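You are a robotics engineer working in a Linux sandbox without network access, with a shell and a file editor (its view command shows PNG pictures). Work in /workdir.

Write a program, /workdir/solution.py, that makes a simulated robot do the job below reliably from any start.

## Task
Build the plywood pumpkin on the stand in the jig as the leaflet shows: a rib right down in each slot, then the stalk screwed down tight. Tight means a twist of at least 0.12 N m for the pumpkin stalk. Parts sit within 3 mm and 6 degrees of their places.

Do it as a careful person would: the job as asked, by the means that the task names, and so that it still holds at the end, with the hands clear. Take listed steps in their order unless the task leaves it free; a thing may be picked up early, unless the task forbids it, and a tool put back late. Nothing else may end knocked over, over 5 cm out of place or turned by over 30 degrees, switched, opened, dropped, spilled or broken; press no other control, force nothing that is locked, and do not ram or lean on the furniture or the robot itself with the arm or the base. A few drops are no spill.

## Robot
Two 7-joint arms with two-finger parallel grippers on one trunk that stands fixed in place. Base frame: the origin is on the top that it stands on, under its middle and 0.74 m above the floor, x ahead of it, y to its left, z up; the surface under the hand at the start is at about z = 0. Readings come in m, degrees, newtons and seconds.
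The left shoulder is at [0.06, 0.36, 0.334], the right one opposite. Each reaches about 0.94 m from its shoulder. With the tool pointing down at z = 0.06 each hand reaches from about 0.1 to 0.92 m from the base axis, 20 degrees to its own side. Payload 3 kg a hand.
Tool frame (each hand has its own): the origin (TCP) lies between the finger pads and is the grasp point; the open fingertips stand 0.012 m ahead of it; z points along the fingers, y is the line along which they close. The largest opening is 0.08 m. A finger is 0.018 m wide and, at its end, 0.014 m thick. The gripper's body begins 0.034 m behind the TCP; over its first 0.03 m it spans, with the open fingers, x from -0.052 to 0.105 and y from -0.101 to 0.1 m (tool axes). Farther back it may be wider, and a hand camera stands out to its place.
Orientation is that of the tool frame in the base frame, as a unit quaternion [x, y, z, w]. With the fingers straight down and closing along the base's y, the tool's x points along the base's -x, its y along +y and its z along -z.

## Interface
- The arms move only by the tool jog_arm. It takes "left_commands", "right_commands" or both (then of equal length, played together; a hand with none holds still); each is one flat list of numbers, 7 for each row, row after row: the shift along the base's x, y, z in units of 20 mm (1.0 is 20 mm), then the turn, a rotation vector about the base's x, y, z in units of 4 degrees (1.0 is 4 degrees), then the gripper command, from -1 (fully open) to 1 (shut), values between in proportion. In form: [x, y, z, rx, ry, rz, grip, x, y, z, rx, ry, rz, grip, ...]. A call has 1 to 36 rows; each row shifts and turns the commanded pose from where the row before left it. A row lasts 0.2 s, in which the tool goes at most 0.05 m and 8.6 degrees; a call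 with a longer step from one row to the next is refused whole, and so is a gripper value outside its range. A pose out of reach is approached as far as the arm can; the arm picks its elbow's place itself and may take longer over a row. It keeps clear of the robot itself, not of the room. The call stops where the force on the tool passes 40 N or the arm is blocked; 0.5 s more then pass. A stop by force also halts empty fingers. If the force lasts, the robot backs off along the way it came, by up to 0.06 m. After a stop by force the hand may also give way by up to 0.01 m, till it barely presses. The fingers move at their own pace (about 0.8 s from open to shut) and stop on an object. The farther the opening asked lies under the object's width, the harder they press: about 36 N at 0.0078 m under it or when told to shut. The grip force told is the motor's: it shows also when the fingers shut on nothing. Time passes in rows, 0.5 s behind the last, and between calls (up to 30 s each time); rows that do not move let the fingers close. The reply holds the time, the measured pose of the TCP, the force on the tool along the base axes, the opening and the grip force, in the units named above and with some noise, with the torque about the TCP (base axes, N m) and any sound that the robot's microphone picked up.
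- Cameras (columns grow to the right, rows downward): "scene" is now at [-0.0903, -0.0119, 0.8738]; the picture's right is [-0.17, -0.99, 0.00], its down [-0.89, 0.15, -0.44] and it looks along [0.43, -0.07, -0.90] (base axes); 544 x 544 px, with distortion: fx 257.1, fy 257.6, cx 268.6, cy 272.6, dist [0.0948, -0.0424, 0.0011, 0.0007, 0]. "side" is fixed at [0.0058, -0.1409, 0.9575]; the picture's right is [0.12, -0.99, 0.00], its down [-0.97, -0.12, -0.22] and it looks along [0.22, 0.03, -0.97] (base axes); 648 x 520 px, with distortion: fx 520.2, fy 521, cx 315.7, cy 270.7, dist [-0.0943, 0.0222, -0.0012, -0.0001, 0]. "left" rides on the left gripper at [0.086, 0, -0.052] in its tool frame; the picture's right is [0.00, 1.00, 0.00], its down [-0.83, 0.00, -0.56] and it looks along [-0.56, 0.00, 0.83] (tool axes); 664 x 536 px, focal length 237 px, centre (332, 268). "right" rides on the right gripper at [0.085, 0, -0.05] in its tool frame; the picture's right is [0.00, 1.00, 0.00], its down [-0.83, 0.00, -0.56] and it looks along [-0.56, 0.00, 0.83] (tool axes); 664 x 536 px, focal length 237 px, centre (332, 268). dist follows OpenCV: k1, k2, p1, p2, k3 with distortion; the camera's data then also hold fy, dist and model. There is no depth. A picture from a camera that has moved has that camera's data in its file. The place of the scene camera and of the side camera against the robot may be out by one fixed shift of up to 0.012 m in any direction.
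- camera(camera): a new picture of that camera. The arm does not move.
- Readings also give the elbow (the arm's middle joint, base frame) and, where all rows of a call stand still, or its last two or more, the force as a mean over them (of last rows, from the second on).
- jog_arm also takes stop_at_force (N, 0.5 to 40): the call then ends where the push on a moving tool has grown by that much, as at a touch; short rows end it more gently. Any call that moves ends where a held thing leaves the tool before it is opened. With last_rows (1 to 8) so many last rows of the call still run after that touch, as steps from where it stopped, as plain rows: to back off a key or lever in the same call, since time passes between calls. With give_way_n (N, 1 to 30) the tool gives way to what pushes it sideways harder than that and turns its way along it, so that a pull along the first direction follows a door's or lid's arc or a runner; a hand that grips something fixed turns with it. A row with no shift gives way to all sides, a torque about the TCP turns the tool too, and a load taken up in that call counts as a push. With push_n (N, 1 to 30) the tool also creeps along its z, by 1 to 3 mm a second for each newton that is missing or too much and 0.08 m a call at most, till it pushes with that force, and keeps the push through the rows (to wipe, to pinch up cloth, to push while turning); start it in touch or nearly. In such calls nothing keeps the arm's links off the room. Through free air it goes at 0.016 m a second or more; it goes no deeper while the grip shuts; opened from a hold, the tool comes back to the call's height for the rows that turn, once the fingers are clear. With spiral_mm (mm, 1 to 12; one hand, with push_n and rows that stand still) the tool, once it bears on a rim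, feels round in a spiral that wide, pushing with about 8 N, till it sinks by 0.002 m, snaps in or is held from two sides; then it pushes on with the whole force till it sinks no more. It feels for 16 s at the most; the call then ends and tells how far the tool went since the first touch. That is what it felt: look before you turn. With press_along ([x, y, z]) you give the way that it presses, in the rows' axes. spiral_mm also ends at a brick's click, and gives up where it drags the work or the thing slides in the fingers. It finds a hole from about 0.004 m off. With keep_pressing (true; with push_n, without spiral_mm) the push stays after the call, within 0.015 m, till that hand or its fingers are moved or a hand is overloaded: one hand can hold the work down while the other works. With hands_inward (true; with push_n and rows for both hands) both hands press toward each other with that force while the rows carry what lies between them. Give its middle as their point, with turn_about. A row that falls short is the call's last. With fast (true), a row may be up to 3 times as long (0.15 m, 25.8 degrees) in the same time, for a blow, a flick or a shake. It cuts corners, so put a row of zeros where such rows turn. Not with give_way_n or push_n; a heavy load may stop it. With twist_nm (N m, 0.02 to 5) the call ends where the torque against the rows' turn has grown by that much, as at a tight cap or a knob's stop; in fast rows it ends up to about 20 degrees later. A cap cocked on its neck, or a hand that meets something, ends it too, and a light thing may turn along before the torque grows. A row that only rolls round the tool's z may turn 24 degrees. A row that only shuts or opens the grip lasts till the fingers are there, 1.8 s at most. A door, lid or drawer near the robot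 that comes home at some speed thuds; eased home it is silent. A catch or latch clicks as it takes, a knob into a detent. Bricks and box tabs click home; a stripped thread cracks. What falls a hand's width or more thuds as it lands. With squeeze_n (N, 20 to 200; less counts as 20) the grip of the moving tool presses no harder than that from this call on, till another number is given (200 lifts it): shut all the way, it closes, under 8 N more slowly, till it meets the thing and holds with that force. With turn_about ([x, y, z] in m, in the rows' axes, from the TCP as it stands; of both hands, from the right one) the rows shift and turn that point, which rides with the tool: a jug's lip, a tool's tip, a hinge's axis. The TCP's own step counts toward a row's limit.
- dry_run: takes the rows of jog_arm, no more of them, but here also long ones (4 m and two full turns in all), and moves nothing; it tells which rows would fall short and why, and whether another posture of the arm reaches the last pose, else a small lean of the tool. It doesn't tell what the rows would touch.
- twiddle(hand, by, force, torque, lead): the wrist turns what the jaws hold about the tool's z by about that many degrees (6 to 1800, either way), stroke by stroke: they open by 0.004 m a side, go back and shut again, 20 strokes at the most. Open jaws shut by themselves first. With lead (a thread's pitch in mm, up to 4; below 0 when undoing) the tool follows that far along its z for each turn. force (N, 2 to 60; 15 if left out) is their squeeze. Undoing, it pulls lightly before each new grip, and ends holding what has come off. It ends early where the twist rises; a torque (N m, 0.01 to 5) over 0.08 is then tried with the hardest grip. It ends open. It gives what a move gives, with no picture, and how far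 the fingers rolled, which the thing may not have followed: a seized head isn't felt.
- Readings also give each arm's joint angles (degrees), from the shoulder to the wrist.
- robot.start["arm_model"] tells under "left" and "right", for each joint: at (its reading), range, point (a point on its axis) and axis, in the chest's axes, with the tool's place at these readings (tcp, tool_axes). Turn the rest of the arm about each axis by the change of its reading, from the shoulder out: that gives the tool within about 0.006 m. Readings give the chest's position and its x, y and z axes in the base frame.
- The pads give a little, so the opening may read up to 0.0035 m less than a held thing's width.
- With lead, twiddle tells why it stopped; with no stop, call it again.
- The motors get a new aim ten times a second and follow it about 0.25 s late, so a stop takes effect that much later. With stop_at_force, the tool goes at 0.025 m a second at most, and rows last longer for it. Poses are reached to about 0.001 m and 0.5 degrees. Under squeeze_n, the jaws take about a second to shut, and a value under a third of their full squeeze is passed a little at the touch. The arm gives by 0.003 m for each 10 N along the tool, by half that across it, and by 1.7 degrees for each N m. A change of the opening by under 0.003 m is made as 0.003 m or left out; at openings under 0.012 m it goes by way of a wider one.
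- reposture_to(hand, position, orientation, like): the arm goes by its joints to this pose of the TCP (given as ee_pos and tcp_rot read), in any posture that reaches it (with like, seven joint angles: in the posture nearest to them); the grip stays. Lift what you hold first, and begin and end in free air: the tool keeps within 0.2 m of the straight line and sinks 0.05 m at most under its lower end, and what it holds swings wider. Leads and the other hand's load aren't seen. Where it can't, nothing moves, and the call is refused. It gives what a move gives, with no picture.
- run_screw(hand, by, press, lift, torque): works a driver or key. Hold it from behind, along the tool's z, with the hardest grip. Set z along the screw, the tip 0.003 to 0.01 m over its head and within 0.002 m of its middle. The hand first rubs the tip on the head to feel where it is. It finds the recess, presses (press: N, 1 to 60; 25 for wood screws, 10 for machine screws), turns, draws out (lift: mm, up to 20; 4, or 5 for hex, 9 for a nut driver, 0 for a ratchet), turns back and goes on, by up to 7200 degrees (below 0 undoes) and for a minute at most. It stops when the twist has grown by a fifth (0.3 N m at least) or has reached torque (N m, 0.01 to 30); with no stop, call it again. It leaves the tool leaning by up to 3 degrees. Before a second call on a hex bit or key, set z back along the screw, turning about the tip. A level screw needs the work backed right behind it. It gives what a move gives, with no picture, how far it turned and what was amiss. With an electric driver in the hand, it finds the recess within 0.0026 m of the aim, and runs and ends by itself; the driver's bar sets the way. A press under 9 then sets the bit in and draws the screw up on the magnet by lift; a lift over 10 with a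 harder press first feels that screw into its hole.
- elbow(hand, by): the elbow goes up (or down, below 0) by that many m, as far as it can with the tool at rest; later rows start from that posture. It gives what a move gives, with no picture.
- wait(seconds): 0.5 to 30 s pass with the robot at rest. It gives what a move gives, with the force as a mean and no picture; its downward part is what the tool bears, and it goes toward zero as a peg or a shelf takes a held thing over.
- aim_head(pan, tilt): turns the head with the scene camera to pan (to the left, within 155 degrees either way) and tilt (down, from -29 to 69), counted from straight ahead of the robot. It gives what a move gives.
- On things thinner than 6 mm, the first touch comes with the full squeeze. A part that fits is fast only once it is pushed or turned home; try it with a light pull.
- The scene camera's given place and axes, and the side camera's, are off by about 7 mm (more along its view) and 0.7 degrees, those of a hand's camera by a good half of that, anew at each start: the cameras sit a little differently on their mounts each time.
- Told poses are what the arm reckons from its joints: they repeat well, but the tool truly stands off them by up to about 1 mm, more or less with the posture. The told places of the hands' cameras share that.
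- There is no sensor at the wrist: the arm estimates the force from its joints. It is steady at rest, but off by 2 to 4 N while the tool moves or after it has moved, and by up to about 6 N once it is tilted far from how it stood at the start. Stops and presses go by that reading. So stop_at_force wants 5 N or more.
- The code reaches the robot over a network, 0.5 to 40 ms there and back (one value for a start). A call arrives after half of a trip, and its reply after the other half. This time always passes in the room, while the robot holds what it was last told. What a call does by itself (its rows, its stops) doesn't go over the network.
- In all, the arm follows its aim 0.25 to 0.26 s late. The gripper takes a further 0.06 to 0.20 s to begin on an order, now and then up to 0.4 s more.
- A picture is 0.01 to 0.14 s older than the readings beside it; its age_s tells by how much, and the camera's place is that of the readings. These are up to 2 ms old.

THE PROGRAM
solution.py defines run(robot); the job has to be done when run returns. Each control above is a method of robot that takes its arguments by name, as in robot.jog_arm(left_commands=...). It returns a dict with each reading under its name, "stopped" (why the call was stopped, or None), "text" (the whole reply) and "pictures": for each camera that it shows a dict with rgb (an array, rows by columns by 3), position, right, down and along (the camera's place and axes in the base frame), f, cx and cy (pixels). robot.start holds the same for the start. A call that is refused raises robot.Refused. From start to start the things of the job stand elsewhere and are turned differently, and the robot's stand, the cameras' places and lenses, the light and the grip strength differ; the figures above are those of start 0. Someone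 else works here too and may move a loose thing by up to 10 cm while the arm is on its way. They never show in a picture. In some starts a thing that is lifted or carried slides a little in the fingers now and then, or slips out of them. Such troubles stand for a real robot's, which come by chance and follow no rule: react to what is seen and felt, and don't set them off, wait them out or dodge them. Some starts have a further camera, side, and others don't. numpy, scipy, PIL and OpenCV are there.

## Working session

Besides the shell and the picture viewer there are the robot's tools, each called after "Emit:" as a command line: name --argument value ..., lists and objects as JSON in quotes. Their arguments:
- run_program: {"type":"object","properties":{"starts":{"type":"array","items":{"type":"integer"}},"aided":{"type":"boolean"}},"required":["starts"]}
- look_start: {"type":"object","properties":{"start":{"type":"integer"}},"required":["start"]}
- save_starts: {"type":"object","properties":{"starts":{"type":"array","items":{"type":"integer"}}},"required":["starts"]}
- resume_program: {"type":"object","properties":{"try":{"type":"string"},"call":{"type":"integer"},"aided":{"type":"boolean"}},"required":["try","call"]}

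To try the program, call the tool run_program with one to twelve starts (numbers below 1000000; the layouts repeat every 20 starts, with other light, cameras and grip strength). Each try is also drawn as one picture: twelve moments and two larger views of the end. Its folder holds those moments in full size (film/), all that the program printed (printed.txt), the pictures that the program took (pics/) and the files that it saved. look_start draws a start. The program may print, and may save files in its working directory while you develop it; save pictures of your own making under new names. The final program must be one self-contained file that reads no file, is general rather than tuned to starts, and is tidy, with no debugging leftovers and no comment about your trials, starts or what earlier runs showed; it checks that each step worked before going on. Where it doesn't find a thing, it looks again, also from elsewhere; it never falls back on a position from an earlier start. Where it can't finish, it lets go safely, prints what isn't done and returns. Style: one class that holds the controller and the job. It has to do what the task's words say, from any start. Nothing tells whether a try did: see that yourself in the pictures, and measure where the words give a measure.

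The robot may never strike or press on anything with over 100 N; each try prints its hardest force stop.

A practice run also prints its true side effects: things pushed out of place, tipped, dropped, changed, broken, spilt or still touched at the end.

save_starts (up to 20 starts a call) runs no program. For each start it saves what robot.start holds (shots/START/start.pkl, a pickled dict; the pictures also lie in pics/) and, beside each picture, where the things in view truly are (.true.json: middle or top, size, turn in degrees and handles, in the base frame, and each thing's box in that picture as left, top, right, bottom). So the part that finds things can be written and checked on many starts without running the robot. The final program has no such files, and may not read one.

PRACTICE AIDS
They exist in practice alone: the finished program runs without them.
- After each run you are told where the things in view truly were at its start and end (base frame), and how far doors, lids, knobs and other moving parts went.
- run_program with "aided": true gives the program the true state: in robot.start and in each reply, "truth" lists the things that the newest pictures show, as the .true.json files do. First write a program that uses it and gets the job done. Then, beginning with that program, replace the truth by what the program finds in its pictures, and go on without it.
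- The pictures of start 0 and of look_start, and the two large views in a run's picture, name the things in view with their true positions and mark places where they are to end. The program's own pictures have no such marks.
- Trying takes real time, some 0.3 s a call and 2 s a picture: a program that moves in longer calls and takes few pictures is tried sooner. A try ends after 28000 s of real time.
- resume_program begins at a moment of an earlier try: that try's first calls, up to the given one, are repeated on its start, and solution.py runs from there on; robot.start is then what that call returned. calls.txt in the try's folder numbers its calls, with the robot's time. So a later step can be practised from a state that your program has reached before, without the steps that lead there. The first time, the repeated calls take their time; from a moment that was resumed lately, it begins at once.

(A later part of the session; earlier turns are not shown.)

View /workdir/runs/051_start203/film.png

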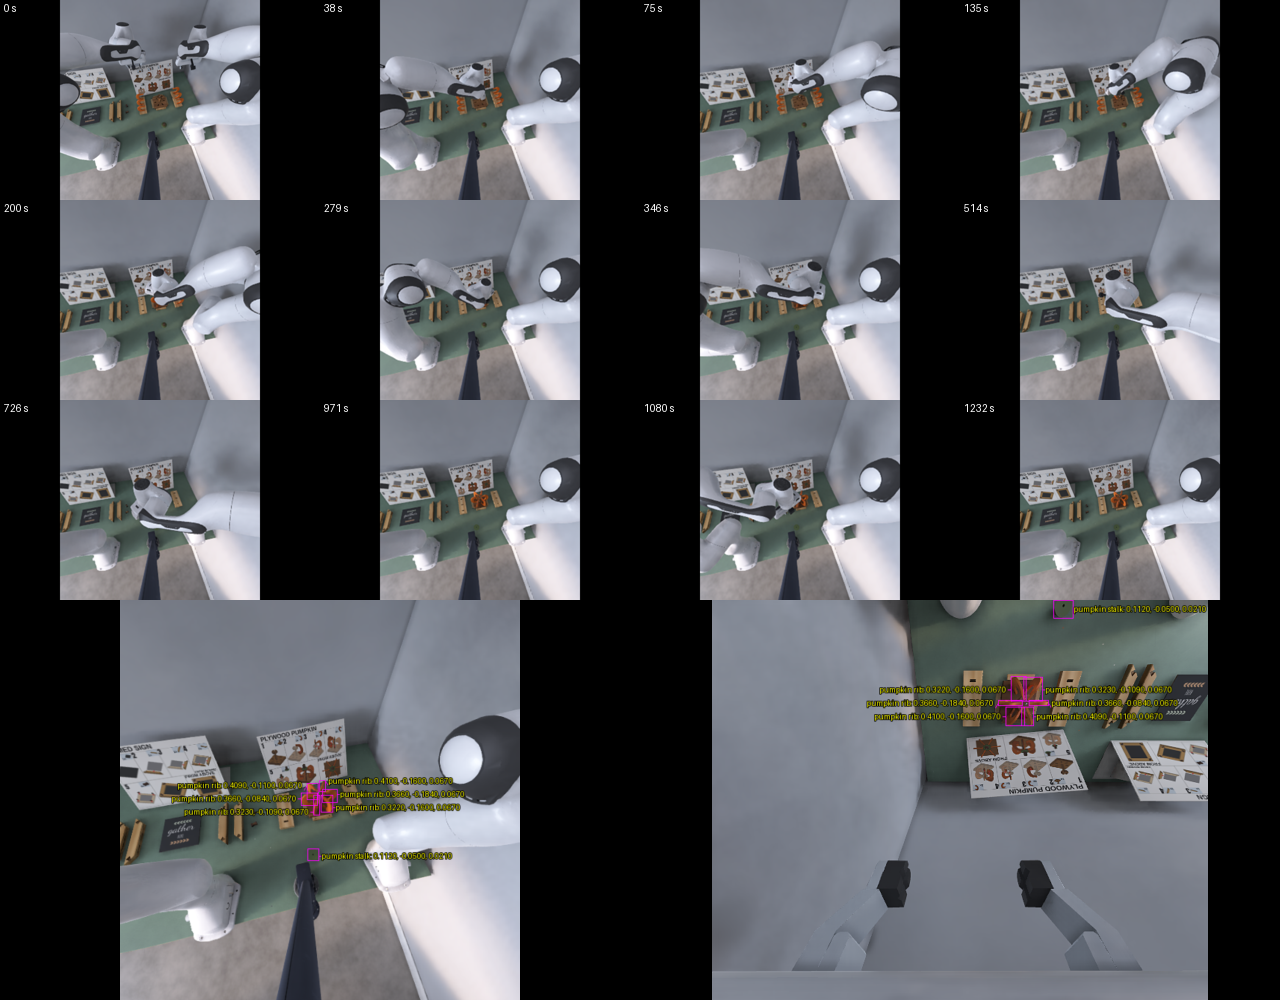

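```bash
cd /workdir && cat runs/051_start203/printed.txt; ls runs/051_start203 runs/051_start203/pics | head -20; wc -l runs/051_start203/calls.txt; sed -n 1,5p runs/051_start203/calls.txt | cut -c1-250
```

```text
Stopped: the stalk would not go on
Not done: all ribs are down in their slots; the stalk is not screwed down tight.
runs/051_start203:
calls.txt
film
film.png
pics
printed.txt
solution.py

runs/051_start203/pics:
000_left.json
000_left.png
000_right.json
000_right.png
000_scene.json
000_scene.png
000_side.json
000_side.png
009_left.json
009_left.png
015_left.json
838 runs/051_start203/calls.txt
1 1.2 s jog_arm
2 2.3 s jog_arm
3 5.1 s reposture_to
4 5.1 s dry_run
5 5.1 s dry_run
```

```bash
cd /workdir && awk '{print $1, $2, $4}' runs/051_start203/calls.txt | awk 'BEGIN{p=""} {if($3!=p){printf "\n%s(%ss) %s", $1,$2,$3; n=1} else {printf "+"}; p=$3}' | awk -F'(' '$1>230' | tr '\n' ' ' | fold -w 200; echo; ls runs/051_start203/pics | grep png | tr '\n' ' '
```

```text
231(285.8s) camera 232(285.8s) dry_run+ 234(289.1s) reposture_to 235(289.1s) dry_run 236(289.1s) camera 237(289.2s) dry_run+ 239(293.0s) reposture_to 240(293.0s) dry_run 241(293.0s) camera 242(293.6s)
 dry_run++ 245(298.3s) reposture_to 246(298.3s) dry_run 247(298.3s) camera 248(298.4s) dry_run+ 250(300.2s) reposture_to 251(300.2s) dry_run 252(300.2s) camera 253(306.1s) dry_run+ 255(309.1s) repostu
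re_to 256(309.1s) dry_run 257(310.4s) jog_arm 258(310.5s) camera 259(311.3s) jog_arm++++ 264(318.7s) camera 265(318.8s) dry_run+ 267(320.3s) jog_arm++ 270(322.7s) dry_run++ 273(324.6s) reposture_to 27
4(324.7s) dry_run 275(324.7s) camera 276(324.8s) dry_run+ 278(326.6s) reposture_to 279(326.6s) dry_run 280(326.6s) camera 281(343.0s) dry_run++ 284(345.6s) reposture_to 285(345.6s) dry_run 286(345.6s)
 camera 287(345.7s) dry_run+ 289(349.7s) reposture_to 290(349.7s) dry_run 291(349.7s) camera 292(366.6s) dry_run+ 294(371.4s) reposture_to 295(371.4s) dry_run 296(371.4s) camera 297(371.5s) dry_run+ 2
99(374.7s) reposture_to 300(374.7s) dry_run 301(374.7s) camera 302(374.8s) dry_run+ 304(378.7s) reposture_to 305(378.7s) dry_run 306(378.7s) camera 307(399.3s) dry_run+ 309(405.6s) reposture_to 310(40
5.6s) dry_run 311(405.7s) camera 312(405.7s) dry_run+ 314(409.0s) reposture_to 315(409.0s) dry_run 316(409.0s) camera 317(409.1s) dry_run+ 319(412.9s) reposture_to 320(412.9s) dry_run 321(413.0s) came
ra 322(414.1s) dry_run+ 324(416.4s) reposture_to 325(416.4s) dry_run 326(417.9s) jog_arm 327(418.0s) camera 328(418.2s) dry_run+ 330(419.7s) jog_arm 331(425.1s) reposture_to 332(425.1s) dry_run 333(42
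5.2s) camera 334(425.2s) dry_run+ 336(427.7s) reposture_to 337(427.7s) dry_run 338(427.7s) camera 339(427.8s) dry_run+ 341(429.4s) reposture_to 342(429.5s) dry_run 343(429.5s) camera 344(441.9s) dry_r
un++ 347(446.0s) reposture_to 348(446.0s) dry_run 349(446.0s) camera 350(446.1s) dry_run+ 352(450.1s) reposture_to 353(450.1s) dry_run 354(450.1s) camera 355(458.4s) reposture_to 356(458.4s) dry_run+ 
358(462.1s) reposture_to 359(462.1s) dry_run 360(463.6s) jog_arm 361(463.6s) camera 362(463.8s) dry_run+ 364(465.4s) jog_arm 365(469.9s) reposture_to 366(469.9s) dry_run 367(469.9s) camera 368(470.0s)
 dry_run+ 370(471.3s) reposture_to 371(471.3s) dry_run 372(471.4s) camera 373(471.4s) dry_run+ 375(472.5s) reposture_to 376(472.5s) dry_run 377(472.5s) camera 378(487.2s) dry_run+ 380(489.0s) repostur
e_to 381(489.0s) dry_run 382(489.0s) camera 383(489.1s) dry_run+ 385(490.9s) reposture_to 386(490.9s) dry_run 387(490.9s) camera 388(491.0s) dry_run+ 390(492.5s) reposture_to 391(492.5s) dry_run 392(4
92.5s) camera 393(513.9s) dry_run+ 395(517.2s) reposture_to 396(517.2s) dry_run 397(517.2s) camera 398(517.3s) dry_run+ 400(520.5s) reposture_to+ 402(523.6s) dry_run 403(523.7s) camera 404(523.8s) dry
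_run+ 406(526.3s) reposture_to 407(526.4s) dry_run 408(526.4s) camera 409(538.4s) reposture_to 410(538.5s) dry_run+ 412(543.4s) reposture_to 413(543.4s) dry_run 414(544.7s) jog_arm 415(544.8s) camera 
416(545.0s) dry_run+ 418(546.4s) jog_arm 419(553.9s) reposture_to 420(553.9s) dry_run 421(553.9s) camera 422(553.9s) dry_run+ 424(560.4s) reposture_to 425(560.4s) dry_run 426(560.4s) camera 427(560.5s
) dry_run+ 429(565.3s) reposture_to 430(565.4s) dry_run 431(565.4s) camera 432(572.4s) dry_run++ 435(577.1s) reposture_to 436(577.1s) dry_run 437(577.2s) camera 438(577.2s) dry_run+ 440(581.3s) repost
ure_to 441(581.3s) dry_run 442(581.3s) camera 443(602.3s) dry_run+ 445(607.1s) reposture_to 446(607.1s) dry_run 447(607.1s) camera 448(607.2s) dry_run+ 450(610.4s) reposture_to 451(610.5s) dry_run 452
(610.5s) camera 453(610.5s) dry_run+ 455(614.5s) reposture_to 456(614.5s) dry_run 457(614.5s) camera 458(621.5s) dry_run+ 460(623.3s) reposture_to 461(623.3s) dry_run 462(624.8s) jog_arm 463(624.9s) c
amera 464(625.0s) dry_run+ 466(626.6s) jog_arm 467(631.7s) reposture_to 468(631.7s) dry_run 469(631.7s) camera 470(631.8s) dry_run+ 472(634.2s) reposture_to 473(634.3s) dry_run 474(634.3s) camera 475(
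634.4s) dry_run+ 477(636.0s) reposture_to 478(636.0s) dry_run 479(636.0s) camera 480(644.7s) dry_run++ 483(648.8s) reposture_to 484(648.8s) dry_run 485(648.9s) camera 486(648.9s) dry_run+ 488(653.0s) 
reposture_to 489(653.0s) dry_run 490(653.0s) camera 491(670.6s) dry_run+ 493(675.4s) reposture_to 494(675.4s) dry_run 495(675.5s) camera 496(675.5s) dry_run+ 498(678.8s) reposture_to 499(678.8s) dry_r
un 500(678.8s) camera 501(678.8s) dry_run+ 503(682.8s) reposture_to 504(682.8s) dry_run 505(682.8s) camera 506(693.1s) reposture_to 507(693.1s) dry_run+ 509(696.6s) reposture_to 510(696.6s) dry_run 51
1(698.1s) jog_arm 512(698.1s) camera 513(698.3s) dry_run+ 515(699.9s) jog_arm 516(704.2s) reposture_to 517(704.2s) dry_run 518(704.3s) camera 519(704.3s) dry_run+ 521(705.7s) reposture_to 522(705.7s) 
dry_run 523(705.7s) camera 524(705.8s) dry_run+ 526(706.8s) reposture_to 527(706.8s) dry_run 528(706.9s) camera 529(726.0s) dry_run+ 531(727.8s) reposture_to 532(727.9s) dry_run 533(727.9s) camera 534
(727.9s) dry_run+ 536(729.7s) reposture_to 537(729.8s) dry_run 538(729.8s) camera 539(729.8s) dry_run+ 541(731.3s) reposture_to 542(731.4s) dry_run 543(731.4s) camera 544(755.3s) dry_run+ 546(758.6s) 
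reposture_to 547(758.6s) dry_run 548(758.6s) camera 549(758.7s) dry_run+ 551(761.7s) reposture_to 552(761.8s) dry_run 553(761.8s) camera 554(761.8s) dry_run+ 556(767.9s) reposture_to 557(767.9s) dry_r
un 558(767.9s) camera 559(787.5s) dry_run+ 561(789.1s) reposture_to 562(789.1s) dry_run 563(790.6s) jog_arm 564(790.6s) camera 565(790.8s) dry_run+ 567(792.4s) jog_arm 568(796.8s) reposture_to 569(796
.8s) dry_run 570(796.8s) camera 571(796.9s) dry_run+ 573(798.2s) reposture_to 574(798.3s) dry_run 575(798.3s) camera 576(798.3s) dry_run+ 578(799.4s) reposture_to 579(799.4s) dry_run 580(799.4s) camer
a 581(819.9s) dry_run+ 583(821.7s) reposture_to 584(821.7s) dry_run 585(821.8s) camera 586(821.8s) dry_run+ 588(823.6s) reposture_to 589(823.6s) dry_run 590(823.6s) camera 591(823.7s) dry_run+ 593(825
.2s) reposture_to 594(825.2s) dry_run 595(825.2s) camera 596(848.0s) dry_run+ 598(851.4s) reposture_to 599(851.4s) dry_run 600(851.4s) camera 601(851.4s) dry_run+ 603(854.5s) reposture_to 604(854.5s) 
dry_run 605(854.5s) camera 606(854.6s) dry_run+ 608(860.6s) reposture_to 609(860.6s) dry_run 610(860.6s) camera 611(870.7s) reposture_to 612(870.7s) dry_run+ 614(874.9s) reposture_to 615(874.9s) dry_r
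un 616(875.6s) jog_arm 617(875.7s) camera 618(875.7s) dry_run+ 620(876.7s) jog_arm 621(878.1s) reposture_to 622(878.1s) dry_run 623(878.8s) jog_arm 624(878.9s) camera 625(878.9s) dry_run+ 627(879.9s) 
jog_arm 628(881.0s) reposture_to 629(881.0s) dry_run 630(881.7s) jog_arm 631(881.7s) camera 632(888.8s) jog_arm 633(892.1s) reposture_to 634(892.1s) dry_run+ 636(895.0s) reposture_to 637(895.0s) dry_r
un 638(896.5s) jog_arm 639(896.5s) camera 640(896.7s) dry_run+ 642(898.3s) jog_arm 643(902.5s) reposture_to 644(902.5s) dry_run 645(902.5s) camera 646(902.6s) dry_run+ 648(903.9s) reposture_to 649(903
.9s) dry_run 650(904.0s) camera 651(904.0s) dry_run+ 653(905.0s) reposture_to 654(905.1s) dry_run 655(905.1s) camera 656(921.5s) dry_run+ 658(923.3s) reposture_to 659(923.3s) dry_run 660(923.4s) camer
a 661(923.4s) dry_run+ 663(925.2s) reposture_to 664(925.2s) dry_run 665(925.2s) camera 666(925.3s) dry_run+ 668(926.8s) reposture_to 669(926.8s) dry_run 670(926.8s) camera 671(948.7s) dry_run+ 673(952
.0s) reposture_to 674(952.0s) dry_run 675(952.1s) camera 676(952.1s) dry_run+ 678(955.2s) reposture_to 679(955.2s) dry_run 680(955.2s) camera 681(955.2s) dry_run+ 683(961.3s) reposture_to 684(961.3s) 
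dry_run 685(961.3s) camera 686(970.8s) reposture_to 687(970.9s) dry_run+ 689(973.8s) reposture_to 690(973.8s) dry_run 691(976.1s) jog_arm 692(976.1s) camera 693(976.3s) dry_run+ 695(977.8s) jog_arm 69
6(983.0s) reposture_to 697(983.0s) dry_run 698(983.0s) camera 699(983.1s) dry_run+ 701(985.5s) reposture_to 702(985.5s) dry_run 703(985.6s) camera 704(985.6s) dry_run+ 706(987.3s) reposture_to 707(987
.3s) dry_run 708(987.3s) camera 709(997.2s) dry_run++ 712(1001.2s) reposture_to 713(1001.3s) dry_run 714(1001.3s) camera 715(1001.4s) dry_run+ 717(1005.4s) reposture_to 718(1005.4s) dry_run 719(1005.4
s) camera 720(1023.3s) dry_run+ 722(1028.1s) reposture_to 723(1028.1s) dry_run 724(1028.1s) camera 725(1028.2s) dry_run+ 727(1031.4s) reposture_to 728(1031.5s) dry_run 729(1031.5s) camera 730(1031.5s)
 dry_run+ 732(1035.4s) reposture_to 733(1035.5s) dry_run 734(1035.5s) camera 735(1055.2s) dry_run+ 737(1056.9s) reposture_to 738(1056.9s) dry_run 739(1058.5s) jog_arm 740(1058.5s) camera 741(1058.7s) 
dry_run+ 743(1060.4s) jog_arm 744(1065.6s) reposture_to 745(1065.6s) dry_run 746(1065.6s) camera 747(1065.7s) dry_run+ 749(1068.2s) reposture_to 750(1068.2s) dry_run 751(1068.2s) camera 752(1068.3s) d
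ry_run+ 754(1069.9s) reposture_to 755(1069.9s) dry_run 756(1070.0s) camera 757(1079.9s) dry_run++ 760(1084.0s) reposture_to 761(1084.0s) dry_run 762(1084.0s) camera 763(1084.1s) dry_run+ 765(1088.1s) 
reposture_to 766(1088.2s) dry_run 767(1088.2s) camera 768(1105.5s) dry_run+ 770(1110.3s) reposture_to 771(1110.3s) dry_run 772(1110.3s) camera 773(1110.4s) dry_run+ 775(1113.6s) reposture_to 776(1113.
7s) dry_run 777(1113.7s) camera 778(1113.8s) dry_run+ 780(1117.7s) reposture_to 781(1117.7s) dry_run 782(1117.7s) camera 783(1147.0s) dry_run+ 785(1149.1s) reposture_to 786(1149.1s) dry_run 787(1150.7
s) jog_arm 788(1150.7s) camera 789(1150.8s) dry_run+ 791(1152.6s) jog_arm 792(1158.1s) reposture_to 793(1158.1s) dry_run 794(1158.1s) camera 795(1158.2s) dry_run+ 797(1160.7s) reposture_to 798(1160.7s
) dry_run 799(1160.7s) camera 800(1160.8s) dry_run+ 802(1162.4s) reposture_to 803(1162.4s) dry_run 804(1162.4s) camera 805(1171.8s) dry_run++ 808(1175.9s) reposture_to 809(1175.9s) dry_run 810(1175.9s
) camera 811(1176.0s) dry_run+ 813(1180.0s) reposture_to 814(1180.0s) dry_run 815(1180.0s) camera 816(1195.4s) dry_run+ 818(1200.2s) reposture_to 819(1200.2s) dry_run 820(1200.2s) camera 821(1200.2s) 
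dry_run+ 823(1203.5s) reposture_to 824(1203.5s) dry_run 825(1203.5s) camera 826(1203.6s) dry_run+ 828(1207.5s) reposture_to 829(1207.5s) dry_run 830(1207.5s) camera 831(1223.8s) dry_run+ 833(1225.9s) 
reposture_to 834(1225.9s) dry_run 835(1227.4s) jog_arm 836(1227.5s) camera 837(1229.3s) jog_arm 838(1232.3s) reposture_to 
000_left.png 000_right.png 000_scene.png 000_side.png 009_left.png 015_left.png 021_left.png 026_left.png 031_left.png 037_left.png 043_left.png 048_left.png 054_left.png 059_left.png 067_right.png 073_right.png 078_right.png 084_right.png 089_right.png 095_right.png 102_right.png 108_right.png 110_right.png 111_right.png 115_right.png 121_right.png 129_right.png 135_right.png 137_right.png 138_right.png 141_right.png 147_right.png 155_right.png 161_right.png 163_right.png 164_right.png 167_right.png 174_right.png 182_right.png 188_right.png 190_right.png 191_right.png 194_right.png 200_right.png 209_left.png 214_left.png 216_left.png 217_left.png 220_left.png 226_left.png 233_left.png 239_left.png 241_left.png 242_left.png 245_left.png 253_left.png 259_left.png 264_left.png 269_left.png 276_left.png 281_left.png 288_left.png 294_left.png 305_left.png 311_left.png 318_left.png 323_left.png 329_left.png 334_left.png 339_left.png 345_left.png 350_left.png 355_left.png 361_left.png 368_left.png 373_left.png 378_left.png 384_left.png 390_left.png 397_right.png 403_right.png 408_right.png 413_right.png 419_right.png 424_right.png 429_right.png 435_right.png 441_right.png 446_right.png 454_left.png 460_left.png 465_left.png 470_left.png 477_left.png 482_left.png 488_left.png 493_left.png 498_left.png 504_left.png 510_left.png 515_left.png 520_left.png 527_left.png 532_left.png 537_left.png 543_left.png 548_left.png 555_right.png 561_right.png 566_right.png 571_right.png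 577_right.png 582_right.png 587_right.png 592_right.png 597_right.png 603_right.png 609_right.png 615_right.png 620_right.png 625_right.png 631_right.png 636_right.png 641_right.png 646_right.png 651_right.png 656_right.png 664_left.png 671_left.png 678_left.png 686_right.png 692_right.png 697_right.png 702_right.png 708_right.png 713_right.png 718_right.png 723_right.png 728_right.png 733_right.png 741_left.png 747_left.png 752_left.png 757_left.png 763_left.png 768_left.png 774_left.png 779_left.png 784_left.png 790_left.png 796_left.png 801_left.png 806_left.png 813_left.png 818_left.png 823_left.png 828_left.png 833_left.png 840_left.png 846_left.png 851_left.png 856_left.png 862_left.png 867_left.png 872_left.png 877_left.png 883_left.png 889_left.png 
```

```bash
cd /workdir && grep -n "def " ctl.py
```

```text
24:    def __init__(self, robot):
39:    def call(self, name, aim=None, **arguments):
49:    def reading(self, name):
52:    def tool(self, arm=None):
56:    def holding(self):
59:    def other_arm(self):
62:    def path(self, goals, step, step_degrees):
68:    def commands(self, poses):
74:    def is_at(self, goal):
78:    def move(self, *goals, step=0.03, step_degrees=7, **options):
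87:    def feel(self, *goals, force, step=0.005):
91:    def jaws(self, opening):
97:    def dry_run(self, goals, step=0.1, step_degrees=40):
103:    def in_reach(self, goals):
106:    def can_get_to(self, pose):
110:    def load_points(self, arm=None):
115:    def bulk(self, arm=None):
119:    def lifted(self, pose, height=CLEAR_HEIGHT):
124:    def rise(self, height=CLEAR_HEIGHT):
142:    def swing_is_free(self, *stops):
156:    def route(self, start, end):
161:    def reposture(self, posture, pose=None):
172:    def turn_joints(self, posture, pose=None):
181:    def swing(self, posture, pose=None):
194:    def overhead(self, goal, height):
203:    def travel(self, *goals):
221:    def rest(self):
229:    def use(self, arm):
237:    def things(self, but=None):
241:    def space(self, but=None):
246:    def gap(points, space):
251:    def costs(self, arm, poses, points, space, approach=0.0):
281:    def hold_costs(self, arm, pose, holds, space):
290:    def slot_pose(self, slot):
293:    def empty_slots(self):
299:    def slot_costs(self, arm, holds, but=None):
314:    def look(self):
326:    def learn_eye(self, views):
338:    def look_from(self, poses):
342:    def look_round(self, point, height, back, count, arms=None):
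355:    def see_stand(self, views, also):
361:    def follow_stand(self, views, also=()):
370:    def follow_leaflet(self, views):
381:    def survey(self):
399:    def take_stock(self, views):
413:    def calibrate(self, views, first):
436:    def times_tried(self, plan):
442:    def go_for(self, plans):
454:    def grip(self, pose, hold, rim):
474:    def lift_out(self):
479:        def cost(aside):
488:    def let_go(self, opening):
492:    def drag_plans(self, part, rim, core):
518:    def drag(self, part, rim, core):
534:    def free_spots(self):
548:    def put_down(self, axis):
568:    def lower_and_let_go(self):
577:    def check_rib(self, slot, views):
588:    def search_rib(self):
620:    def rack_plans(self):
636:    def loose_plans(self, rib):
651:    def see_racked_rib(self, view, pose, shift_mm):
657:    def take_racked_rib(self, rib, hold):
674:    def put_back(self, rib, start):
691:    def take_loose_rib(self, rib, hold):
705:    def right_rib(self):
717:    def stand_came_along(self):
723:    def fetch_rib(self):
746:    def rib_stayed(self, view):
760:    def held_by_top(self):
765:    def is_convincing(self, rib):
770:    def see_held_rib(self):
787:    def show_rib(self):
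809:    def slot_for_held_rib(self, wanted, missed):
818:    def meeting_plans(self, holds):
832:    def hand_over(self):
858:    def carry_rib(self, goal):
876:    def rib_gap(self, goal):
879:    def push_rib_down(self, goal, asides):
895:    def leave_rib_in(self, slot):
907:    def draw_rib_back(self, slot):
912:    def insert_rib(self, slot):
933:    def deliver_rib(self, wanted):
947:    def lay_rib_down(self):
958:    def ribs_are_down(self):
964:    def set_ribs(self):
973:    def search_stalk(self):
990:    def stalk_plans(self):
998:    def make_room(self):
1017:    def take_stalk(self, plan):
1025:    def see_held_stalk(self):
1041:    def stalk_in_line(self):
1045:    def stalk_hand(self, height, yaw):
1051:    def stalk_foot(self):
1055:    def centre_stalk(self, yaw):
1069:    def start_stalk(self):
1092:    def stalk_on_stud(self):
1098:    def torque(self):
1103:    def tighten_stalk(self):
1116:    def screw_stalk(self):
1130:    def bring_stalk(self, ribs_in_doubt):
1138:    def set_stalk(self):
1169:    def leave(self):
1176:    def run(self):
1192:def run(robot):
```

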